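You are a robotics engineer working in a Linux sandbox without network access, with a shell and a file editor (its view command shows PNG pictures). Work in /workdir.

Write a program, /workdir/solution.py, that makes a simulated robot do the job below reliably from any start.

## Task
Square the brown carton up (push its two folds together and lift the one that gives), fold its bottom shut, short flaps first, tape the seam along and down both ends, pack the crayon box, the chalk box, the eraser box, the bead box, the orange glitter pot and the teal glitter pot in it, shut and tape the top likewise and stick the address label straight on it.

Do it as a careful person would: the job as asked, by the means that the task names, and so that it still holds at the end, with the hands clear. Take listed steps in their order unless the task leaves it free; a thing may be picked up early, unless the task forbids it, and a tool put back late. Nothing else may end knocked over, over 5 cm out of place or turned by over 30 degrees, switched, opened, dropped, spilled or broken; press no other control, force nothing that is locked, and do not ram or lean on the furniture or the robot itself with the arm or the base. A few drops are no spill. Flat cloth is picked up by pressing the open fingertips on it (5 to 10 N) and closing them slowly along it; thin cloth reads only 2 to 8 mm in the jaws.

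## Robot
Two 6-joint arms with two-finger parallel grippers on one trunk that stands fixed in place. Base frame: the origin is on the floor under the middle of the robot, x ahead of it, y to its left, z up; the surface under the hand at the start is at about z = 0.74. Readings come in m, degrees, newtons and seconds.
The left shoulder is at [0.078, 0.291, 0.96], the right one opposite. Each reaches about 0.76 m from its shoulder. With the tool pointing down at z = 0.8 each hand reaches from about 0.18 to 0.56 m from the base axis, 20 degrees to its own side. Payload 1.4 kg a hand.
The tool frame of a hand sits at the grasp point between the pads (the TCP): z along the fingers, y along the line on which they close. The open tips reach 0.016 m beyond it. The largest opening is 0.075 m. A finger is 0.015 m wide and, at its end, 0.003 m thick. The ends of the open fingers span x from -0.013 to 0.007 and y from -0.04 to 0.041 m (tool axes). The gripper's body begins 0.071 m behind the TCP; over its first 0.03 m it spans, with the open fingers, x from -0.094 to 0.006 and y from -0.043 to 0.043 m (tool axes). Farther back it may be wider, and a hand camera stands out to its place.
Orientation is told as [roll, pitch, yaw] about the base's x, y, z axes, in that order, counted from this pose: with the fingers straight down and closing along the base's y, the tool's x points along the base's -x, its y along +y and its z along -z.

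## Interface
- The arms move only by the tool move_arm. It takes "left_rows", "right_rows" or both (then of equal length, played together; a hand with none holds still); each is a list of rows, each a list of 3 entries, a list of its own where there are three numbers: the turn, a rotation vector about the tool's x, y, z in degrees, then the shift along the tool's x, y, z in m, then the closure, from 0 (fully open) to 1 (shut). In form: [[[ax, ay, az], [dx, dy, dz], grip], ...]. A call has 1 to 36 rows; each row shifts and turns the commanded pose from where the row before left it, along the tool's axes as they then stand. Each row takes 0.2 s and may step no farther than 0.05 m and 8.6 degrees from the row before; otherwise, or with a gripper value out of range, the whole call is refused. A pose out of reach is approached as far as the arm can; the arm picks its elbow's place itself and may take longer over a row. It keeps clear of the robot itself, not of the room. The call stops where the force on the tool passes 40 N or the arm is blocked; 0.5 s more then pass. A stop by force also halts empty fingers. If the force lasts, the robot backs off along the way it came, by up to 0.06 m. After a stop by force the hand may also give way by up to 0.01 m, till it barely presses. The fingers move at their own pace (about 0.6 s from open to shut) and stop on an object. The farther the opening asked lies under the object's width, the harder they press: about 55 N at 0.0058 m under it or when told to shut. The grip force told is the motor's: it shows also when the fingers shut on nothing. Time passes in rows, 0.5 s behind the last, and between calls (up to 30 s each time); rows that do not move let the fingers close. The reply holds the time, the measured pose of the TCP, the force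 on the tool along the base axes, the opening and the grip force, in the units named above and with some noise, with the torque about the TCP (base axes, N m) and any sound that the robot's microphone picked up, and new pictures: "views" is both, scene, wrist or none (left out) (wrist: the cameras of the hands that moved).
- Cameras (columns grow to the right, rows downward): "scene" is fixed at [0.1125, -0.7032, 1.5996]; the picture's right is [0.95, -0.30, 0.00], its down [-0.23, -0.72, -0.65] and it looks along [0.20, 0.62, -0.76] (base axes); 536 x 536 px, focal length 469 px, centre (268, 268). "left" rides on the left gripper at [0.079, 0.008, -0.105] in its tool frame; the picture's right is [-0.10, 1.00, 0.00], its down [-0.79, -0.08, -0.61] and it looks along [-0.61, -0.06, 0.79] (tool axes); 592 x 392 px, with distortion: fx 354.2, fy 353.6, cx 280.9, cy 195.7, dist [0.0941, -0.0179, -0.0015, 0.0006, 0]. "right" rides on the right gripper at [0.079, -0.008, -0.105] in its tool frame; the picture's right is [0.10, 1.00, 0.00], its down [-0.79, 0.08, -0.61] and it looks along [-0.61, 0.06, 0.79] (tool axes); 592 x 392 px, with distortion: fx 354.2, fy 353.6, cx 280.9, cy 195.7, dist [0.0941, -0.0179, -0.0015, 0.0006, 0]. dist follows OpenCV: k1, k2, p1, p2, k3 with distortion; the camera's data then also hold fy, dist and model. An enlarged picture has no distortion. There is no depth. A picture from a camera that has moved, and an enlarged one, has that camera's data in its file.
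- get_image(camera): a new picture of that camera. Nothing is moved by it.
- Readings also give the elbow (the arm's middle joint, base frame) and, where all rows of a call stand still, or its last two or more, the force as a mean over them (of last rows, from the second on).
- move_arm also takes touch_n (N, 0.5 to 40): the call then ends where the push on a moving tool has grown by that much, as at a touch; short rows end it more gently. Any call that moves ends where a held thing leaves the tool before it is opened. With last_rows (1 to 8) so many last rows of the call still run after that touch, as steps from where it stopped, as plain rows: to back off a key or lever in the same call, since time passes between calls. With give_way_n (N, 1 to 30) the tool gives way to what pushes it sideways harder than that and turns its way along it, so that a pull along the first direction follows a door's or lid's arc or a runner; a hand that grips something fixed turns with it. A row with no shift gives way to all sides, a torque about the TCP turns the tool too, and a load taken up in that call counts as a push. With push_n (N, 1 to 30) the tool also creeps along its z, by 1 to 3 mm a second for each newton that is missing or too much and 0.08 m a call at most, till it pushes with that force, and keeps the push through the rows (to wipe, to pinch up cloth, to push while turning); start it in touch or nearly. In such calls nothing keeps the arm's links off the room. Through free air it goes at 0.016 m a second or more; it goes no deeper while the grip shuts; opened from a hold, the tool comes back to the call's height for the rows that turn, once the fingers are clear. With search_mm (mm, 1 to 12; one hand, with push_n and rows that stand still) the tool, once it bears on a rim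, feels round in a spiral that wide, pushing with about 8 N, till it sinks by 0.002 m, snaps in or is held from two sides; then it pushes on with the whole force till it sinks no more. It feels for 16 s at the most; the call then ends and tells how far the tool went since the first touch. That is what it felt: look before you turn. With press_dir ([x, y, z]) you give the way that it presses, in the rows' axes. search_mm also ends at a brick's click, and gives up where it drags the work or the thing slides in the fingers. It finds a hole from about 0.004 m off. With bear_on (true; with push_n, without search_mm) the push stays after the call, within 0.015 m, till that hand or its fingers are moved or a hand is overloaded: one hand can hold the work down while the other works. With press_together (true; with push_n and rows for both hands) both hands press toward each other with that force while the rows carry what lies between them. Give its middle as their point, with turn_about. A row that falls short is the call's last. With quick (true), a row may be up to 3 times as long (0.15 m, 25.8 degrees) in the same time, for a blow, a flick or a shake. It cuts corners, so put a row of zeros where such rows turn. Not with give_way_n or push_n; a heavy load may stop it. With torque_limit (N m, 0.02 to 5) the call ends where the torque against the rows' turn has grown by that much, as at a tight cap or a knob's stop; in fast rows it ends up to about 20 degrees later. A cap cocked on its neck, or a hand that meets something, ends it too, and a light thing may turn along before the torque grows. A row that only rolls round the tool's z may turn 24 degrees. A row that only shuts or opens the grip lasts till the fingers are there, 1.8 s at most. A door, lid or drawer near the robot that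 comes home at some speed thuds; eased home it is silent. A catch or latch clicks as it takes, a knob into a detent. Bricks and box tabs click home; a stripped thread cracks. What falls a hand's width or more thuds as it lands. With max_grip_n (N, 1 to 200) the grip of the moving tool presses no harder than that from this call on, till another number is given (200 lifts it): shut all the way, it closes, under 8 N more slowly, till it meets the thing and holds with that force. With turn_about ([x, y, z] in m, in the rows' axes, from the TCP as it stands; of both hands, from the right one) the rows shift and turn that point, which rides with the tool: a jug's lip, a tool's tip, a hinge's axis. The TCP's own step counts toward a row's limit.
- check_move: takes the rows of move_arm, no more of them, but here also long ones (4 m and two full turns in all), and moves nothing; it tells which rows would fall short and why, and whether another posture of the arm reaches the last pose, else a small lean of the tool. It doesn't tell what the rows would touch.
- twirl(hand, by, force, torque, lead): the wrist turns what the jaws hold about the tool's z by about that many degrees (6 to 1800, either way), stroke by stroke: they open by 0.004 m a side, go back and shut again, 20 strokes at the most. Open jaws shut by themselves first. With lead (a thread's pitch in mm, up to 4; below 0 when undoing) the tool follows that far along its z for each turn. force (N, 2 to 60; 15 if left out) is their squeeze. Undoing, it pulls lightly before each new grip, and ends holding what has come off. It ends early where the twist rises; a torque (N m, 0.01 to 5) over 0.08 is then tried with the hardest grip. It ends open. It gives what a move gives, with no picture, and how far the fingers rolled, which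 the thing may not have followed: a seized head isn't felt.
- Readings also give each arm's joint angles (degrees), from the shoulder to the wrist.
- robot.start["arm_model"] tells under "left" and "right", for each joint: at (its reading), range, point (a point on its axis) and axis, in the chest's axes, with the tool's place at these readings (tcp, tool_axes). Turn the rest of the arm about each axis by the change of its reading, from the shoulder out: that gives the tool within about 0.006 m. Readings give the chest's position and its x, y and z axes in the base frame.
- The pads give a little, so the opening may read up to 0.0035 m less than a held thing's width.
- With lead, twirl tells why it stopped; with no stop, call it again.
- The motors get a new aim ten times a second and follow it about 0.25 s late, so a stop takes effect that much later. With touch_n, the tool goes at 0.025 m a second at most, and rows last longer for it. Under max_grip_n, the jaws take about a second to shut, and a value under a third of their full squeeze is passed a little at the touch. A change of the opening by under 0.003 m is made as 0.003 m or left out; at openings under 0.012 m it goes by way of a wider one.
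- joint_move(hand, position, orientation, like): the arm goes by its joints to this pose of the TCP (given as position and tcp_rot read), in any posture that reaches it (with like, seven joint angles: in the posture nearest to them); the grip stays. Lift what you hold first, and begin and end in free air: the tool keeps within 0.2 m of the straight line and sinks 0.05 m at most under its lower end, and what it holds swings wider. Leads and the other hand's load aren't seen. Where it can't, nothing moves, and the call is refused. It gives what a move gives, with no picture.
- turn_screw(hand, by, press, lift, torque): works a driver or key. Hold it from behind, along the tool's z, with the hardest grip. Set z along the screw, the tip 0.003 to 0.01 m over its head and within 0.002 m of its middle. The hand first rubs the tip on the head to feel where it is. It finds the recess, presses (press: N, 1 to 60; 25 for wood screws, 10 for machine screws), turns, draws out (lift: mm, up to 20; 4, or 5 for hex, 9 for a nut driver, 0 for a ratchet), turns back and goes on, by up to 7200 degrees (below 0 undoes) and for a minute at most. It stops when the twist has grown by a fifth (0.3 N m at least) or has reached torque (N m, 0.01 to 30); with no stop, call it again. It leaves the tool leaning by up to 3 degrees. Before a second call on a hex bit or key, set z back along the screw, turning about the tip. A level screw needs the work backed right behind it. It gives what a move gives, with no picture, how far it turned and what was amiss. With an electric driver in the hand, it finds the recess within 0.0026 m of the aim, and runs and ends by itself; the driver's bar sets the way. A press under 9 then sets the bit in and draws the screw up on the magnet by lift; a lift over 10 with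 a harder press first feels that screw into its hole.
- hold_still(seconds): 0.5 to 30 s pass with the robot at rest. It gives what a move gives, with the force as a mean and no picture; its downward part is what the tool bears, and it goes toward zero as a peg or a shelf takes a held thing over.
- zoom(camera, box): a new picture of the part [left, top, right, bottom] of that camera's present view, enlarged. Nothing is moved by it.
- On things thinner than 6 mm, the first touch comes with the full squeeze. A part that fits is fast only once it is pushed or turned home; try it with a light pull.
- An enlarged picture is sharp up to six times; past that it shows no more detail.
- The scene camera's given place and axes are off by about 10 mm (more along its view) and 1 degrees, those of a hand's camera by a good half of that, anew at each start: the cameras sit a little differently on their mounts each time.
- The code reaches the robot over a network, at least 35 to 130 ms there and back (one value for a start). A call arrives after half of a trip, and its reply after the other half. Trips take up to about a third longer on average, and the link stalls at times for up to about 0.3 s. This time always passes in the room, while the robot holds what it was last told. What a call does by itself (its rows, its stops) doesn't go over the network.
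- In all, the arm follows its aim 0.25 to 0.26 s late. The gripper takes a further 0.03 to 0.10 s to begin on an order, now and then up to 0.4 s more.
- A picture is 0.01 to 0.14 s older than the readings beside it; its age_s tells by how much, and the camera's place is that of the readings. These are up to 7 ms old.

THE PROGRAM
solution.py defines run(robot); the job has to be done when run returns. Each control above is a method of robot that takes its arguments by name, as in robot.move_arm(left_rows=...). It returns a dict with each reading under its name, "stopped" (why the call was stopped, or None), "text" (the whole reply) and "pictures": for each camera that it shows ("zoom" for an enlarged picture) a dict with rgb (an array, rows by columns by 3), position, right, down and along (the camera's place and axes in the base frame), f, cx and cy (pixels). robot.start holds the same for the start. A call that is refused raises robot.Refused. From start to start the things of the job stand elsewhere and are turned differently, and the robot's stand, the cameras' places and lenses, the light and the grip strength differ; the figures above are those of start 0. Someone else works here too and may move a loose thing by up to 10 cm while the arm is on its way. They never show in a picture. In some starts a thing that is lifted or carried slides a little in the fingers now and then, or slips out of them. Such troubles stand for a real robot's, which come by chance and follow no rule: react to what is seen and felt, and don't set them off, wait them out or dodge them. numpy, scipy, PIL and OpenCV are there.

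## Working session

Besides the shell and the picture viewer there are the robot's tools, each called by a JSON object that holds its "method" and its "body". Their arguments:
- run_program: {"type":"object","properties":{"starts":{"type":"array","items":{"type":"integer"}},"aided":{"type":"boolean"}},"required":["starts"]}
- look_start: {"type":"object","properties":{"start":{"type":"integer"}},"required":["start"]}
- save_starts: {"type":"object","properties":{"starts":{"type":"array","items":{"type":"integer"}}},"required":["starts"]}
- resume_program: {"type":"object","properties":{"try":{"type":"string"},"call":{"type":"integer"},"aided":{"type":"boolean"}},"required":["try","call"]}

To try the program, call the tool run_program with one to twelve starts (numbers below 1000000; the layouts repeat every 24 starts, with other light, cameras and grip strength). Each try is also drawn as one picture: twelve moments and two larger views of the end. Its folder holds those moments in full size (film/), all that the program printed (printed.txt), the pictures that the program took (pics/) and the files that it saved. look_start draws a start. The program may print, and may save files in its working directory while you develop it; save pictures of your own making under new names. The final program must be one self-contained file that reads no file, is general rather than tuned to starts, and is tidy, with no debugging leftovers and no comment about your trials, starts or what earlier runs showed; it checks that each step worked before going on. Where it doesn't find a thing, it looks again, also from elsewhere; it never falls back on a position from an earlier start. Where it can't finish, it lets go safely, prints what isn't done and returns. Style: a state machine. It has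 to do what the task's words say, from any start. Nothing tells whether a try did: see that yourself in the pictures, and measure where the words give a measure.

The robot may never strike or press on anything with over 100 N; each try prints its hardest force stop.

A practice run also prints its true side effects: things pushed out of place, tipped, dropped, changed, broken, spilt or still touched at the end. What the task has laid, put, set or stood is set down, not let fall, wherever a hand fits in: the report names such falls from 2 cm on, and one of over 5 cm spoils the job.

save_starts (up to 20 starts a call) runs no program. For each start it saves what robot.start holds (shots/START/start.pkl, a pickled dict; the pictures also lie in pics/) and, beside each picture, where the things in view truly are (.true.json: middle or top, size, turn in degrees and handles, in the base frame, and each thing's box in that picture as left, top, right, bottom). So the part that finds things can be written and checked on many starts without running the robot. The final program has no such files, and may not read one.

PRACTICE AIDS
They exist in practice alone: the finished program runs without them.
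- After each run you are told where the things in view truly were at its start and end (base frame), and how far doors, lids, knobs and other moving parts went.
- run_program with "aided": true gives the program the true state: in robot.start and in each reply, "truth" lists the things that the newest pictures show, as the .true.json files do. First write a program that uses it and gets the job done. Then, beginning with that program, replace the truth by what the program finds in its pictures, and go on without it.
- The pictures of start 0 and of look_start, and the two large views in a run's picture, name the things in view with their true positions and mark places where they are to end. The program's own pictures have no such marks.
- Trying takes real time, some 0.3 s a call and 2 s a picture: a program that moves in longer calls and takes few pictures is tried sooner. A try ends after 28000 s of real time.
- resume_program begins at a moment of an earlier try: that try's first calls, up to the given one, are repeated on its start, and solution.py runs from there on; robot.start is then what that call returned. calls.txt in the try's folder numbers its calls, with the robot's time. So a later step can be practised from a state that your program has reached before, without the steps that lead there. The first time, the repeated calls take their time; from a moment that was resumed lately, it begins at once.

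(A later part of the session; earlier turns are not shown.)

```bash
cd /workdir && cat src/g7_see.py
```

```text
# ---------------------------------------------------------------- finding things
#
# A thing is found by painting its outline over a picture and moving it until it covers its own colours.

def tint(own, otherwise=0.3):
    """Evidence for a thing in each pixel: 1 for its own colour, -1 for the table's."""
    return lambda rgb: np.where(own(rgb), 1, np.where(is_table(rgb), -1, otherwise)).astype(np.float32)


def hued(hues, saturations, values=(45, 999)):
    return lambda rgb: coloured(rgb, hues, saturations, values)


def is_bright_green(rgb):
    return coloured(rgb, (105, 160), (.28, 1)) & (rgb[..., 1] - (rgb[..., 0] + rgb[..., 2]) / 2 > 41)


def is_orange(rgb):
    return coloured(rgb, (14, 35), (.57, 1), (150, 999)) | coloured(rgb, (14, 27), (.46, 1), (170, 999))


def is_yellow(rgb):
    return coloured(rgb, (41, 70), (.38, 1), (45, 999)) | coloured(rgb, (45, 62), (.3, 1), (160, 999))


def is_white(rgb):
    return coloured(rgb, (0, 360), (0, .2), (135, 999)) & ~is_table(rgb)


def drum(x, y, radius, low, high):
    return np.array([vec(x + radius * cos(a), y + radius * sin(a), z) for a in range(0, 360, 20) for z in (low, high)])


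def brick(low, high, frame=BASE):
    return corners_of(block(frame, low, high))


# A look has layers, each a tint and the convex parts that have it, and the ways that the thing may be turned.
Look = namedtuple("Look", "layers yaws")
COLOURS = {"crayon box": is_yellow, "chalk box": is_bright_green,
           "eraser box": hued((250, 285), (.2, 1)), "bead box": hued((318, 352), (.14, .6)),
           "orange glitter pot": is_orange, "teal glitter pot": hued((174, 196), (.38, 1))}
CARD_FACE = Pose(np.zeros(3), rot(Y, 25))
LOOKS = {name: Look([(tint(COLOURS[name]), [drum(0, 0, good.size[0] / 2, 0, good.size[2]) if is_round(good) else rim(good)])],
                    [0] if is_round(good) else range(0, 180, 10)) for name, good in GOODS.items()}
LOOKS["gun"] = Look([(tint(hued((348, 372), (.42, 1)), -.6),
                      [drum(.032, .009, .034, .052, .056), brick((-.153, -.028, .013), (-.028, -.006, .045))])], range(0, 360, 8))
LOOKS["feeder"] = Look([(tint(hued((190, 260), (.08, .6), (10, 130)), 0), [brick((-.031, -.058, 0), (.083, .058, .072))]),
                        (tint(is_white, -.6), [brick((*-LABEL / 2, .075), (*LABEL / 2, .075))])], range(0, 360, 10))
LOOKS["card"] = Look([(tint(is_white, .5), [brick((0, -.21, 0), (.003, .21, .297), CARD_FACE)])], range(-40, 41, 10))
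BOARD = tint(hued((14, 50), (.24, .9), (25, 999)), -.1)

Fit = namedtuple("Fit", "found own contrast seen")
UNSEEN = Fit(None, 0.0, 0.0, 0.0)


class View:
    """A picture redrawn round a point, as evidence for the layers of a look."""

    SIZE = 200

    def __init__(self, camera, middle, radius, tints):
        away = middle - camera.pose.p
        self.pose = Pose(camera.pose.p, axes(away, x=camera.pose.R[:, 0]))
        self.f = self.SIZE / 2 * np.sqrt(max(dot(away, away) / radius ** 2 - 1, .7))
        across = (np.arange(self.SIZE) - (self.SIZE - 1) / 2) / self.f
        spots = self.pose @ np.stack(np.broadcast_arrays(across, across[:, None], 1.0), -1)
        self.rgb, self.seen = camera.colours(spots)
        self.evidence = [test(self.rgb) * self.seen for test in tints]

    def project(self, points):
        local = self.pose.local(points)
        return local[..., :2] * (self.f / np.maximum(local[..., 2:], .02)) + (self.SIZE - 1) / 2

    def masks(self, layers):
        picture = np.zeros((self.SIZE, self.SIZE), np.uint8)
        for number, parts in enumerate(layers, 1):
            for part in parts:
                cv2.fillConvexPoly(picture, cv2.convexHull((16 * self.project(part) + .5).astype(np.int32)), number, shift=4)
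        return [(picture == number + 1).view(np.uint8) for number in range(len(layers))]

    def score(self, layers):
        return sum(cv2.mean(evidence, mask)[0] * cv2.countNonZero(mask)
                   for evidence, mask in zip(self.evidence, self.masks(layers)))

    def evidence_round(self, layers):
        """For the last layer: the evidence within its outline and round it, and how much of it is seen."""
        mask = self.masks(layers)[-1]
        ring = cv2.dilate(mask, np.ones((17, 17), np.uint8)) > cv2.dilate(mask, np.ones((5, 5), np.uint8))
        within = self.evidence[-1][(mask > 0) & self.seen]
        return within, self.evidence[-1][ring & self.seen], len(within) / max(mask.sum(), 1)


def judged(views, found, layers):
    within, ring, seen = zip(*(view.evidence_round(layers) for view in views))
    within, ring = np.concatenate(within), np.concatenate(ring)
    if min(len(within), len(ring)) < 20:
        return UNSEEN
    return Fit(found, (within == 1).mean(), within.mean() - ring.mean(), sum(seen))


def search(score, spread, rounds=20):
    """The numbers with the highest score, sought at random in a cloud that narrows round the best ones."""
    random, size = np.random.default_rng(0), 12 + 4 * len(spread)
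    weights = np.log(size // 4 + .5) - np.log(np.arange(1, size // 4 + 1))
    weights /= weights.sum()
    best, cloud = np.zeros(len(spread)), np.diag(np.square(spread) + 1e-14)
    for _ in range(rounds):
        steps = random.normal(size=(size, len(spread))) @ np.linalg.cholesky(cloud).T
        good = steps[np.argsort([-score(best + step) for step in steps])[:len(weights)]]
        best, cloud = best + weights @ good, .5 * cloud + .5 * good.T @ (good * weights[:, None])
    return best


def layers_at(look, place):
    return [[place @ part for part in parts] for _, parts in look.layers]


def views_of(cameras, points, margin, tints):
    middle = (points.min(0) + points.max(0)) / 2
    return [View(camera, middle, np.linalg.norm(points - middle, axis=1).max() + margin, tints) for camera in cameras]


def locate(cameras, look, place, spread=.01, turns=(0,)):
    """Where a thing lies that is near a place, turned from it by about one of these angles."""
    anchor = place @ look.layers[0][1][0].mean(0)
    starts = [place.turned(rot(Z, turn), anchor) for turn in turns]
    points = np.vstack([part for start in starts for parts in layers_at(look, start) for part in parts])
    views = views_of(cameras, points, .01 + 2 * spread, [test for test, _ in look.layers])

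    def score(place):
        return sum(view.score(layers_at(look, place)) for view in views)

    def varied(x):
        return start.turned(rot(Z, x[2]), anchor).shifted(vec(x[0], x[1], 0))

    start = max(starts, key=score)
    found = varied(search(lambda x: score(varied(x)), (spread, spread, 8.0 * (len(look.yaws) > 1))))
    return judged(views, found, layers_at(look, found))


def spot(camera, look):
    """The likeliest place of a thing anywhere in a picture."""
    test, (part, *_) = look.layers[0]
    anchor, step = part.mean(0), .002
    size = np.sqrt(part[:, :2].var(0).mean())
    points = grid((.1, -.75), (1.05, .75), step, TABLE + (part[:, 2].max() + anchor[2]) / 2)
    colours, seen = camera.colours(points)
    own = cv2.resize(((test(colours) == 1) & seen).astype(np.float32), None, fx=.5, fy=.5, interpolation=cv2.INTER_AREA)
    points = points[:2 * own.shape[0]:2, :2 * own.shape[1]:2]
    density = cv2.GaussianBlur(own, (0, 0), .35 * size / step) - cv2.GaussianBlur(own, (0, 0), size / step)
    fits = []
    for _ in range(3):
        at = points[np.unravel_index(density.argmax(), density.shape)]
        density[np.linalg.norm(points - at, axis=-1) < 2 * size] = 0
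        fit = locate([camera], look, level(*(at - anchor)[:2], TABLE, 0), size / 3, look.yaws)
        fits.append(fit if fit is UNSEEN else locate([camera], look, fit.found, size / 6, (0, 90)[:1 + (len(look.yaws) == 18)]))
    return max(fits, key=lambda fit: fit.own * fit.contrast * min(fit.seen / .4, 1))


def table_top(camera):
    """The corners of what a picture shows of the table."""
    points = grid((.1, -.9), (1.3, .9), .005, TABLE)
    colours, seen = camera.colours(points)
    pieces, _ = ndimage.label(ndimage.binary_opening(is_table(colours) & seen, iterations=3))
    sizes = np.bincount(pieces.ravel())
    green = points[(pieces > 0) & (sizes[pieces] > 400)][:, :2]
    return cv2.convexHull(green.astype(np.float32))[:, 0]


def grounded(carton):
    return carton._replace(pose=carton.pose.shifted((TABLE - panel_corners(carton)[..., 2].min()) * Z))


def panel_corners(carton):
    return np.array([corners_of(panel) for panel in carton.panels])


def open_edges(carton, eye):
    """Points on the edges of the upper flaps and on the corners of the walls, their directions,
    which of them lie on a cut edge that shows the board's flutes, and which are in sight."""
    panels = carton.panels
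    frames, halves = stack([panel.pose for panel in panels]), np.array([panel.half for panel in panels])
    along = np.linspace(-.85, .85, 6)
    spots = vec(*[(0, t, 1) for t in np.linspace(-.9, .9, 20)], *[(0, s, t) for s in (1, -1) for t in along])
    points = frames.p[:8, None] + np.einsum("nij,nkj->nki", frames.R[:8], spots * halves[:8, None])
    directions = np.where(spots[:, 2:] == 1, frames.R[:8, None, :, 1], frames.R[:8, None, :, 2])
    points, directions = points.reshape(-1, 3), directions.reshape(-1, 3)
    start, end = (np.einsum("nji,nkj->nki", frames.R, p - frames.p[:, None]) for p in (points, eye[None]))
    part = start[..., :1] / (start[..., :1] - end[..., :1] + 1e-9)
    crossed = (np.abs(start + part * (end - start))[..., 1:] < halves[:, None, 1:]).all(-1)
    cut = np.outer(np.arange(8) > 3, spots[:, 2] == 1).ravel()
    return points, directions, cut, ~(crossed & (np.abs(start[..., 0]) > .005) & (part[..., 0] > 0)).any(0)


def locate_carton(cameras, carton, spread=.012, turn=6.0, shear=0.0, bend=(6.0,) * 4):
    """The carton as it stands or lies, from a guess and how far its place, corner and upper flaps may be off."""
    views = views_of(cameras, panel_corners(carton).reshape(-1, 3), .015 + 2 * spread, [BOARD])
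    slopes = [np.dstack(np.gradient(cv2.GaussianBlur(np.log(view.rgb.sum(-1) + 30), (0, 0), .9))[::-1]) * view.seen[..., None]
              for view in views]
    spreads = vec(spread, spread, turn, shear, *bend)

    def varied(x):
        pose = carton.pose.turned(rot(Z, x[2]), carton.pose.p).shifted(vec(x[0], x[1], 0))
        corner = np.clip(carton.corner + np.clip(x[3], -55, 55), 2, 178)
        return grounded(Carton(pose, corner, tuple(np.clip(carton.upper + x[4:], -40, 100)), carton.lower))

    def score(x, sharp=0.0):
        guess = varied(x)
        total = sum(view.score([panel_corners(guess)]) for view in views) - 12 * np.sum(np.log1p((x / (spreads + 1e-6)) ** 2 / 2))
        for view, slope in zip(views, slopes) if sharp else ():
            points, directions, cut, shown = open_edges(guess, view.pose.p)
            pixels = view.project(points)
            along = unit(view.project(points + .01 * directions) - pixels)
            there = cv2.remap(slope, pixels[None].astype(np.float32), None, cv2.INTER_LINEAR)[0]
            step, flutes = np.abs(dot(there, along[:, ::-1] * vec(-1, 1))), np.abs(dot(there, along)) * cut
            total += sharp * (np.minimum(step / .06, 1) + 1.5 * np.minimum(flutes / .04, 1)) @ shown
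        return total

    x = search(score, spreads, 16)
    for _ in range(3):
        before = x
        for side in np.argsort(bend)[::-1][:np.count_nonzero(bend)]:
            changes = [change for change in np.arange(-25, 101, 2.5) - carton.upper[side] if abs(change) <= 4 * bend[side]]
            x = max((x + (change - x[4 + side]) * np.eye(8)[4 + side] for change in changes), key=lambda x: score(x, 6))
        settled = np.abs(x - before).max() < 12
        fine = np.minimum(spreads, vec(.002, .002, 1, 1.5, 3, 3, 3, 3) * (1 if settled else 4))
        x = x + search(lambda step: score(x + step, 6), fine, 12)
        if settled:
            break
    return judged(views, varied(x), [panel_corners(varied(x))])


def tape_on(camera, points, across):
    """The part of these points on a face of the carton that show tape, which is less blue than the board beside it."""
    colours, seen = camera.colours(points + vec(-.052, 0, .052)[:, None, None] * across)
    blue = colours[..., 2] / (colours[..., 0] + 1)
    beside = np.where(seen, blue, 9)[::2].min(0)
    seen = seen[1] & (beside < 9)
    return (blue[1] < beside - .09)[seen].mean() if seen.mean() > .3 else np.nan


def tape_on_lid(camera, carton):
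    points = vec(*[(x, y, HINGE_HEIGHT[LEFT] + SKIN) for x in np.linspace(-.095, .095, 20) for y in (-.006, .006)])
    return tape_on(camera, carton.pose @ points, carton.pose.R[:, 1])


def tape_on_end(camera, carton, end):
    points = vec(*[(end * END, y, HINGE_HEIGHT[LEFT] - z) for y in np.linspace(-.012, .012, 5) for z in (.012, .017, .022)])
    return tape_on(camera, carton.pose @ points, carton.pose.R[:, 1])


def is_sure(fit, seen=.5):
    return fit.own > .15 and fit.contrast > .8 and fit.seen > seen


def outline_of(name, place):
    """The block that the arms keep away from."""
    if name in GOODS:
        return solid(GOODS[name], place)
    return {"gun": block(place, (-.155, -.065, 0), (.155, .065, .06)), "feeder": feeder_under(place.shifted(.075 * Z)),
            "card": block(place @ CARD_FACE, (0, -.21, 0), (.15, .21, .3))}[name]


class Eyes:
    """Knows where the things lie, and looks for them again when asked."""

    LOOKOUTS = (("left", .45, .35), ("right", .45, -.35), ("left", .6, .15), ("right", .6, -.1), ("left", .35, .1))

    def __init__(self, body):
        self.body, self.places, self.table = body, {}, None

    def on_table(self, points):
        """How far points lie within the table's edges."""
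        return inside(self.table, points)

    def note(self, name, place):
        self.places[name], self.body.things[name] = place, outline_of(name, place)
        return place

    def beside_carton(self, name, camera):
        """The picture, with what the carton may hide of one of the goods marked as unseen."""
        carton = self.body.things.get("carton")
        if name in GOODS and isinstance(carton, Carton):
            camera = camera.placed(camera.pose)
            camera.clear = camera.clear.copy()
            points = panel_corners(carton).reshape(-1, 3)
            if camera.pose.local(points)[:, 2].min() > .03:
                cv2.fillConvexPoly(camera.clear, cv2.convexHull(camera.project(points).astype(np.int32)), 0)
        return camera

    def overviews(self):
        """Pictures of the table: from the scene camera, and then from hands that are free to look round."""
        body = self.body
        body.park(*body.idle)
        camera = body.overview()
        if self.table is None:
            self.table = table_top(camera)
        yield camera.confine(self.table)
        for hand, x, y in self.LOOKOUTS:
            if hand in body.idle:
                camera = body.view(hand, vec(x, y, TABLE), .4)
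                body.park(hand)
                yield camera.confine(self.table)

    def seek(self, *names):
        """Look for things all over the table; give the names of those that were not found."""
        missing = list(names)
        for camera in self.overviews():
            for name in list(missing):
                fit = spot(self.beside_carton(name, camera), LOOKS[name]); seen(name, fit, [camera])
                if is_sure(fit, .4):
                    self.note(name, fit.found)
                    missing.remove(name)
            if not missing:
                break
        return missing

    def find(self, name):
        if self.seek(name):
            raise Trouble(f"the {name} is not to be seen")
        return self.places[name]

    def confirm(self, name, hand):
        """Whether a hand's camera, or else the scene camera, shows the thing about where it was; notes just where."""
        was, cameras = self.places[name], [self.body.picture(hand)]
        if name in GOODS:
            cameras.append(self.beside_carton(name, self.body.look(was.p, .12)))
        fit = locate(cameras, LOOKS[name], was, .006); seen(name, fit, cameras)
        if is_sure(fit, .2):
            return near(self.note(name, fit.found), was, .012, 8)
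        self.find(name)
        return False

    def flat(self, guess=None):
        """The frame of the flat carton: near a guess, or anywhere on the table."""
        body = self.body
        flat = guess and flat_from_edges([body.look(guess.p, .28)], guess)
        for camera in () if flat else self.overviews():
            flat = spot_flat(camera)
            close = flat and (body.look(flat.p, .28) if near(camera.pose, body.scene.pose, .1, 10) else camera)
            flat = flat and facing_of_flat(close, flat)
            flat = flat and (flat_from_edges([close], flat) or flat)
            if flat:
                break
        if not flat:
            raise Trouble("the flat carton is not to be seen")
        body.things["carton"] = moved(FLAT, flat); seen("flat", flat, [])
        return flat

    def glance(self, guess, hand, **doubt):
        """The carton as the scene camera and a hand's camera show it just now; the guess if they do not."""
        cameras = [self.body.picture(hand), self.body.look(guess.pose.p + .03 * Z, .26)]
        fit = locate_carton(cameras, guess, spread=.011, turn=4, **doubt); seen("carton", fit, cameras, guess, doubt)
        self.body.things["carton"] = fit.found if fit.own > .7 and fit.contrast > 1.3 else guess
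        return self.body.things["carton"]

    def carton(self, guesses, views=1, **doubt):
        """The carton as it is now, from the best of these guesses and at least so many views; None if it is like none."""
        body, guess = self.body, guesses[0]
        points = panel_corners(guess).reshape(-1, 3)
        body.things["carton"] = guess
        body.unblock(points)
        cameras = [body.look(points.mean(0), .26)]
        for hand in [None] + body.idle[::-1]:
            if hand:
                cameras.append(body.view(hand, guess.pose.p, .38, guess.pose.R @ vec(-SIDE[hand], 0, 1)))
                body.park(hand)
            if len(cameras) < min(views, 1 + len(body.idle)):
                continue
            fit = max((locate_carton(cameras, other, **doubt) for other in guesses), key=lambda fit: fit.own * fit.contrast); seen("carton", fit, cameras, guess, doubt)
            if fit.own > .75 and fit.contrast > 1.35 and fit.seen > .55:
                body.things["carton"] = fit.found
                return fit.found
        return None

    def tape_missing(self, carton):
        """Whether the seam or an end wall is seen to lack tape."""
        body = self.body
        parts = [tape_on_lid(body.look(carton.pose.p + .04 * Z, .15), carton)]
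        for hand, end in zip(HANDS, (-1, 1)):
            camera = body.view(hand, carton.pose @ vec(end * END, 0, .025), .24, carton.pose.R @ vec(end, 0, .5)); keep(camera, "tape_" + hand); dump(camera, "tape_" + hand, carton=carton)
            parts.append(tape_on_end(camera, carton, end))
            body.park(hand)
        log("  tape seen", np.round(parts, 2))
        return (np.array(parts) < (.92, .4, .4)).any()

    def in_carton(self, name, carton):
        """Whether the left hand's camera, from over the carton, shows one of the goods in it."""
        good, camera = GOODS[name], self.body.picture("left"); keep(camera, "in_" + name)
        colours, seen = camera.colours(carton.pose @ grid((-.1, -.07), (.1, .07), .003, FLOOR + good.goes_to[2] + good.size[2])); log("   in carton", (COLOURS[name](colours) & seen).sum(), seen.mean().round(2))
        return (COLOURS[name](colours) & seen).sum() > 8

    def label(self, place, slope=0.0):
        """The label near its place on the lid, sloping down to it by this much; None if it is not there."""
        sheet = brick((-LABEL[0], -LABEL[1] / 2, 0), (0, LABEL[1] / 2, 0), Pose(LABEL[0] / 2 * X, rot(Y, slope)))
        cameras = [self.body.look(place.p, .15)]
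        fit = locate(cameras, Look([(tint(is_white, -.6), [sheet])], (0, 180)), place, .012); seen("label", fit, cameras, place)
        return fit.found if fit.own > .5 and fit.seen > .3 else None

    def posture(self, guess):
        """The carton as it stands while it is being turned over. Its outline is the same either way up."""
        body = self.body
        body.park(*HANDS)
        cameras = [body.look(guess.pose.p, .32)]
        for hand in HANDS:
            cameras.append(body.view(hand, guess.pose.p, .42, vec(-.5, SIDE[hand], .8)))
            body.park(hand)
        for spread, turn in ((.02, 8), (.06, 25)):
            fits = [locate_carton(cameras, carton, spread, turn, bend=(0,) * 4) for carton in postures(guess)[:2]]; [seen("carton", fit, cameras, guess, {}) for fit in fits]
            fit = max(fits, key=lambda fit: fit.own * fit.contrast)
            if fit.own > .88 and fit.contrast > 1.55:
                upright = fit is fits[0] and not tape_on_lid(cameras[0], fit.found) > .5; log("  tape on lid", tape_on_lid(cameras[0], fit.found))
                body.things["carton"] = postures(fit.found)[2] if upright else fit.found
                return body.things["carton"]
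        raise Trouble("the carton is not as expected")
```

```bash
cd /workdir && cat dev/devlib.py dev/r.sh dev/m.sh dev/y1.py; W=200 dev/r.sh 134_start51 112 135; W=200 dev/r.sh 134_start61 110 128
```

```text
# ======== development harness
import base64, pickle, time, traceback, zlib, inspect
np.set_printoptions(precision=3, suppress=True, linewidth=220)
LOG = open('log.txt', 'w')
TROUBLES = []
def log(*a):
    if a and isinstance(a[0], str) and a[0] == 'TROUBLE':
        TROUBLES.append(a); arms('trouble'); snap('trouble', None if 'carton' in SPY.job.body.things else vec(.45, 0, .8), .35)
    print(*a, file=LOG, flush=True)
def where(e):
    return '@' + '>'.join('%s:%d' % (f.name, f.lineno) for f in traceback.extract_tb(e.__traceback__)[1:]) if isinstance(e, Trouble) else traceback.format_exc()
RESUME = None
class Spy:
    def __init__(self, robot, calls=0):
        self._r = robot; self.start = robot.start; self.Refused = robot.Refused; self.calls = calls; self.truth = {}; self.clock = robot.start.get('clock', 0); self.job = None; self.verbose = False; self.last = robot.start
        self.note(robot.start)
    def note(self, r):
        self.clock = r.get('clock', self.clock)
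        for t in r.get('truth') or []:
            self.truth[t['name']] = dict(t, call=self.calls)
        if 'left_position' in r: self.last = r
    def __getattr__(self, name):
        f = getattr(self._r, name)
        def call(**k):
            r = f(**k); self.calls += 1; self.note(r)
            extra = [l for l in r['text'].split('\n') if name not in ('zoom', 'get_image') and not l.startswith(('left_', 'right_', 'chest', 'clock', 'left joints allow', 'right joints allow', 'truth', 'stops so far'))]
            if r['stopped'] or extra: log('  #%d t%.0f %s !!' % (self.calls, self.clock, name), r['stopped'] or '', ' ; '.join(extra)[:300])
            return r
        return call
SPY = None
def arms(tag='', hands=HANDS):
    b = SPY.job.body
    log('#%d t%.0f %s' % (SPY.calls, SPY.clock, tag), ' | '.join('%s %s e%s r%s f%s w%.0f F%.0f L%s' % (h[0], ints(1000 * b.arms[h].tip), ints(1000 * (b.arms[h].tip - b.arms[h].aimed @ TIP)), ints(rotvec(b.arms[h].pose.R @ b.arms[h].aimed.R.T)), ints(b.arms[h].felt), 1000*b.arms[h].width, norm(SPY.last[h+'_wrist_force']), ints(10*b.arms[h].lead[1:4])) for h in hands))
def ints(v):
    return '(' + ','.join('%d' % round(x) for x in v) + ')'
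def carton_truth():
    s = ''; T = SPY.truth
    for n, t in sorted(T.items(), key=lambda kv: kv[0].split()[::-1]):
        if n.startswith('brown carton') and 'now' in t and t['call'] >= SPY.calls - 1:
            w = n.split()[2:]; k = w[1][0]
            if k == 'w' or abs(t['now']) > 4: s += ' %s%s:%.0f' % (dict(back='K', front='F', left='L', right='R')[w[0]], k, t['now'])
    b = T.get('brown carton inside')
    return s + (' in %s %s' % (ints(1000 * vec(*b['top'])), b.get('yaw')) if b and b['call'] >= SPY.calls - 1 else '')
def keep(c, tag='', parts=(), points=()):
    im = np.clip(c.rgb, 0, 255).astype(np.uint8)[..., ::-1].copy()
    for part in parts: cv2.polylines(im, [cv2.convexHull(np.rint(16 * np.clip(c.project(part), -2000, 3000)).astype(np.int32))], True, (255, 0, 255), 1, cv2.LINE_AA, 4)
    cv2.imwrite('s%04d_%s.jpg' % (SPY.calls, str(tag).replace(' ', '_')), im, [1, 88])
def dump(cam, tag, **more):
    d = dict(rgb=cv2.imencode('.jpg', np.clip(cam.rgb, 0, 255).astype(np.uint8), [1, 96])[1], p=cam.pose.p, R=cam.pose.R, f=cam.f, c=cam.c, dist=cam.dist, call=SPY.calls, truth=SPY.truth,
             q={h: (a.q, a.errors, a.width) for h, a in SPY.job.body.arms.items()}, **{k: pack(v) for k, v in more.items()})
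    pickle.dump(d, open('d%04d_%s.pkl' % (SPY.calls, str(tag).replace(' ', '_')), 'wb'))
def true_place(name):
    t = SPY.truth.get({'gun': 'red tape gun', 'feeder': 'address label', 'card': 'leaflet'}.get(name, name))
    if not t or 'yaw' not in t: return None, ''
    P = level(*t['centre'][:2], TABLE, t['yaw'] + (90 if name in ('feeder', 'card') else 0))
    return (P @ level(-.0965, 0, 0, 0) if name == 'card' else P), ('' if t['call'] >= SPY.calls - 2 else ' old') + (' tilt %s' % t['tilt'] if t.get('tilt', 0) > 5 and name != 'card' else '')
def seen(name, fit, cameras, guess=None, doubt=None):
    if name == 'flat':
        return log('   #%d flat' % SPY.calls, ints(1000 * fit.p[:2]), round(fit.yaw, 1))
    q = 'o%.2f c%.2f s%.2f' % fit[1:]; F = fit.found
    if name == 'carton':
        log('   #%d carton' % SPY.calls, *(() if F is None else (ints(1000 * F.pose.p), round(F.pose.yaw), 'th%.0f' % F.corner, ints(F.upper))), q, '|', carton_truth())
        for k, c in enumerate(cameras): keep(c, SPY.job.state + str(k), [] if F is None else panel_corners(F)); dump(c, SPY.job.state + str(k), guess=guess, doubt=doubt, found=F)
        return
    if name == 'label':
        for c in cameras: keep(c, 'label_fit', [] if F is None else [brick((*-LABEL / 2, 0), (*LABEL / 2, 0), F)]); dump(c, 'label_fit', place=guess, found=F)
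        return log('   #%d label' % SPY.calls, *(() if F is None else (ints(1000 * guess.local(F.p)), round(wrap(F.yaw - guess.yaw), 1))), q)
    T, note = true_place(name); e = ''
    if T is not None and F is not None: e = 'err %s %d%s' % (ints(1000 * (F.p - T.p)[:2]), 0 if 'pot' in name else round(wrap(F.yaw - T.yaw, 180 if name in GOODS else 360)), note)
    log('   #%d %s' % (SPY.calls, name), *(() if F is None else (ints(1000 * F.p[:2]), round(F.yaw))), q, e)
    if SPY.job.state not in ('survey', 'find_carton') or name == 'card':
        for k, c in enumerate(cameras):
            keep(c, '%s%d' % (name, k), [] if F is None else [p for l in layers_at(LOOKS[name], F) for p in l]); dump(c, '%s%d' % (name, k), found=F)
def snap(tag='', at=None, size=.26):
    job = SPY.job; C = job.body.things.get('carton')
    c = job.body.look(C.pose.p + .03 * Z if at is None else at, size); log('   #%d %s' % (SPY.calls, tag), true_pose(), carton_truth()); keep(c, tag); return c
def true_pose():
    F = true_frame(None)
    return '' if F is None else 'T%s %d%s' % (ints(1000 * F.p), round(wrap(heading(F.R[:, 1]) - 90, 180)), '' if abs(F.R[2, 2]) > .998 else ' tilt%d' % round(np.degrees(np.arccos(abs(F.R[2, 2])))))
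SNAPS = False
def dbg(t):
    if not SNAPS: return arms(t)
    b = SPY.job.body; C = b.things.get('carton'); c = b.look(C.pose.p + .03 * Z, .26); keep(c, t); F = true_frame(None)
    if F is not None and abs(F.R[2, 2]) > .9: G = level(*F.p, wrap(heading(F.R[:, 1]) - 90 + 38, 180) - 38)
    else: G = BASE
    log('#%d %s' % (SPY.calls, t), ' | '.join('%s %s e%s r%.0f f%s w%.0f' % (h[0], ints(1000 * G.local(a.tip)), ints(1000 * (a.tip - a.aimed @ TIP) @ G.R), norm(rotvec(a.pose.R @ a.aimed.R.T)), ints(a.felt @ G.R), 1000 * a.width) for h, a in b.arms.items() if norm(a.aimed.p - PARK[h].p) > .03), true_pose(), carton_truth())
def fitlog(tag, guess, **doubt):
    c = SPY.job.body.look(guess.pose.p + .03 * Z, .26); f = locate_carton([c], guess, **{**dict(spread=.015, turn=8, shear=10, bend=(8, 15, 8, 8)), **doubt}); F = f.found
    log('   #%d %s' % (SPY.calls, tag), ints(1000 * F.pose.p), round(F.pose.yaw), 'th%.0f' % F.corner, ints(F.upper), 'o%.2f c%.2f s%.2f' % f[1:], '|', carton_truth()); keep(c, tag, panel_corners(F)); return F
def tape_views(job, C):
    body = job.body; dump(body.look(C.pose.p + .04 * Z, .15), 'tape_top', carton=C)
    for h, x in (('left', -1), ('right', 1)):
        c = body.view(h, C.pose @ vec(x * .11, 0, .02), .22, C.pose.R @ vec(x, 0, .5)); keep(c, 'tape_' + h); dump(c, 'tape_' + h, carton=C); body.park(h)
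def inside_view(job):
    C = job.carton
    for n in GOODS:
        t = SPY.truth.get(n)
        if t and PACK[n] not in job.todo and t['call'] >= SPY.calls - 1: log('      ', n, ints(1000 * C.pose.local(t['centre'])), round(wrap(t['yaw'] - C.pose.yaw, 180)), t.get('tilt'))
    if not set(PACK.values()) & set(job.todo):
        c = job.body.view('left', C.pose.p, .3); keep(c, 'inside'); dump(c, 'inside', carton=C)
def label_view(job, A, tag):
    F = A.label if tag == 'taken' else A.place
    c = job.body.look(F.p, .15); keep(c, 'label_' + tag); dump(c, 'label_' + tag, place=F, hold=A.hold); t = SPY.truth.get('address label')
    if t and t['call'] == SPY.calls: log('    label', tag, ints(1000 * F.local(vec(*t['centre']))), 'yaw %.1f' % wrap(t['yaw'] + 90 - F.yaw, 180), 'tilt', t['tilt'])
def pack(o):
    if isinstance(o, tuple) and hasattr(o, '_fields'): return ('__nt__', type(o).__name__, [pack(v) for v in o])
    if isinstance(o, dict): return {k: pack(v) for k, v in o.items()}
    if isinstance(o, list): return [pack(v) for v in o]
    if isinstance(o, tuple): return ('__t__', [pack(v) for v in o])
    if hasattr(o, '__dict__') and type(o).__name__ in globals(): return ('__o__', type(o).__name__, pack({k: v for k, v in o.__dict__.items() if k not in ('robot', 'left', 'right') and not (k == 'body' and type(o).__name__ != 'Job')}))
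    return o
def checkpoint():
    job = SPY.job; job.body.scene.rgb = np.zeros(job.body.scene.rgb.shape, np.uint8)
    open('ck_%04d_%s.pkl' % (SPY.calls, job.state), 'wb').write(zlib.compress(pickle.dumps((SPY.calls, pack(job), SPY.truth))))
    log('== %s #%d t%.0f wall %.0f' % (job.state, SPY.calls, SPY.clock, time.time() - T0))
def unpack_state(o):
    if isinstance(o, dict): return {k: unpack_state(v) for k, v in o.items()}
    if isinstance(o, list): return [unpack_state(v) for v in o]
    if isinstance(o, tuple):
        if o[0] == '__nt__': return globals()[o[1]](*unpack_state(o[2]))
        if o[0] == '__t__': return tuple(unpack_state(o[1]))
        x = object.__new__(globals()[o[1]]); x.__dict__.update(unpack_state(o[2])); return x
    return o
def begin(robot):
    global SPY, T0
    T0 = time.time()
    if RESUME:
        import os; clock = robot.start.get('clock')
        if clock is None: log('no clock', os.getcwd(), list(robot.start), robot.start['text'][:200]); m = re.search(r'clock: ([\d.]+)', robot.start['text']); clock = float(m.group(1)) if m else 0
        calls, packed, truth = pickle.loads(zlib.decompress(base64.b64decode(RESUME[min(RESUME, key=lambda t: abs(t - clock))])))
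        SPY = Spy(robot, calls); job = unpack_state(packed); body = job.eyes.body = job.body; body.robot = SPY; body.heard = ''; SPY.truth = {**truth, **SPY.truth}
        body.left, body.right = body.arms['left'], body.arms['right']; job.visits = Counter(job.visits)
        for a in body.arms.values(): a.astray = getattr(a, 'astray', False)
        if 'left_position' in robot.start: body.read(robot.start)
    else:
        SPY = Spy(robot); job = Job(SPY)
    SPY.job = job
    return job
def drive(job, until=(), troubles=2):
    n0 = len(TROUBLES)
    seq = Counter()
    while job.state and job.state not in until and len(TROUBLES) - n0 <= troubles:
        key = (job.state, len(job.todo)); seq[key] += 1
        if seq[key] > dict(make_room=9, place_flat=6, turn=7, pack=6, crease=6, centre=7, stand_up=6).get(job.state, 4): print('loop', key); break
        checkpoint(); job.step()
    checkpoint()
def run(robot):
    job = begin(robot)
    try:
        experiment(job, job.body)
    except Exception:
        log(traceback.format_exc()); print('failed:', traceback.format_exc()[-120:])
    log('end #%d t%.0f wall %.0f' % (SPY.calls, SPY.clock, time.time() - T0), job.todo); print('state', job.state, 'todo', len(job.todo))
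def true_frame(guess):
    """The carton's true frame (z toward the bottom flaps) from the newest picture's truth."""
    T = {n[13:]: t for n, t in SPY.truth.items() if n.startswith('brown carton') and t['call'] == SPY.calls and 'centre' in t}
    walls = {'front': (-SHORT / 2 * Y, Y, .0465), 'back': (SHORT / 2 * Y, -Y, .0465), 'left': (-LONG / 2 * X, X, .0425), 'right': (LONG / 2 * X, -X, .0425)}
    a, b = [], []
    for n, t in T.items():
        w = n.split() or ['front', 'wall']; c, inw, h = walls[w[0]]
        if w[1] != 'wall': c = c + (-1 if w[1] == 'top' else 1) * Z * (h + .0375 * cos(t['now'])) + inw * .0375 * sin(t['now'])
        a.append(c); b.append(t['centre'])
    if len(a) < 3: return None
    a, b = np.array(a), np.array(b); R, _ = Rotation.align_vectors(b - b.mean(0), a - a.mean(0)); R = R.as_matrix()
    return Pose(b.mean(0) - R @ a.mean(0), R)
#!/bin/bash
# dev/r.sh RUNDIR [from-call [to-call]] : short log
cd /workdir/runs/$1; python3 /workdir/dev/short.py log.txt | grep -v "heard: rip" | cut -c1-${W:-175} | awk -v a=${2:-0} -v b=${3:-99999} '{ if (match($0, /#[0-9]+/)) c=substr($0,RSTART+1,RLENGTH-1)+0; if (c>=a && c<=b) print }'
#!/bin/bash
# dev/m.sh RUNDIR cols scale globs... : montage into tmp/m.png
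cd /workdir/runs/$1; c=$2; s=$3; shift; shift; shift
f=$(for g in "$@"; do ls s*$g*.jpg; done | sort -u); rm -f /workdir/tmp/m.png; python3 /workdir/dev/mont.py /workdir/tmp/m.png $c $s $f
SNAPS = True
def experiment(job, body):
    drive(job, (), 2)
== make_room #112 t170 wall 202
  grip chalk box False Grip(turn=180, along=np.float64(0.022000000000000002), height=np.float64(0.009000000000000001), tilt=38, skew=0, lean=0) 25
   #118 chalk box (505,375) 106 o0.09 c0.63 s0.54 err (13,-4) 1
   #123 chalk box (506,377) 105 o0.34 c1.24 s1.00 err (14,-2) 0
== make_room #123 t183 wall 222
  grip chalk box False Grip(turn=180, along=np.float64(0.022000000000000002), height=np.float64(0.009000000000000001), tilt=38, skew=0, lean=0) 25
   #129 chalk box (504,379) 105 o0.11 c0.67 s0.49 err (12,0) 0
   #134 chalk box (506,377) 105 o0.33 c1.24 s1.00 err (14,-2) 0
== make_room #134 t198 wall 237
  grip chalk box False Grip(turn=180, along=np.float64(0.022000000000000002), height=np.float64(0.009000000000000001), tilt=38, skew=0, lean=0) 25
== make_room #110 t167 wall 228
  grip crayon box False Grip(turn=180, along=np.float64(0.026), height=np.float64(0.007), tilt=38, skew=0, lean=0) 19
   #113 crayon box (342,302) 103 o0.06 c0.88 s0.44 err (-7,-1) -2
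   #118 crayon box (341,303) 105 o0.38 c1.45 s1.00 err (-8,0) 0
== make_room #118 t179 wall 241
  grip crayon box False Grip(turn=180, along=np.float64(0.026), height=np.float64(0.007), tilt=38, skew=0, lean=0) 19
   #122 crayon box (342,302) 105 o0.07 c0.92 s0.43 err (-7,-1) 0
   #127 crayon box (341,303) 105 o0.38 c1.45 s1.00 err (-8,0) 0
== make_room #127 t193 wall 255
  grip crayon box False Grip(turn=180, along=np.float64(0.026), height=np.float64(0.007), tilt=38, skew=0, lean=0) 19
```

```bash
cd /workdir && ls runs/134_start51 | grep -i "0118\|0123"; dev/m.sh 134_start51 3 1 0118 0123; cp tmp/m.png tmp/m1.png;  dev/m.sh 134_start61 3 1 0113 0118; cp tmp/m.png tmp/m2.png; python3 -c "
from PIL import Image
a=Image.open('tmp/m1.png');b=Image.open('tmp/m2.png');c=Image.new('RGB',(max(a.width,b.width),a.height+b.height));c.paste(a,(0,0));c.paste(b,(0,a.height));c.save('tmp/m.png');print(c.size)"
```

```text
ck_0123_make_room.pkl
d0118_chalk_box0.pkl
d0118_chalk_box1.pkl
d0123_chalk_box0.pkl
s0118_chalk_box0.jpg
s0118_chalk_box1.jpg
s0123_chalk_box0.jpg
(3216, 2144)
```

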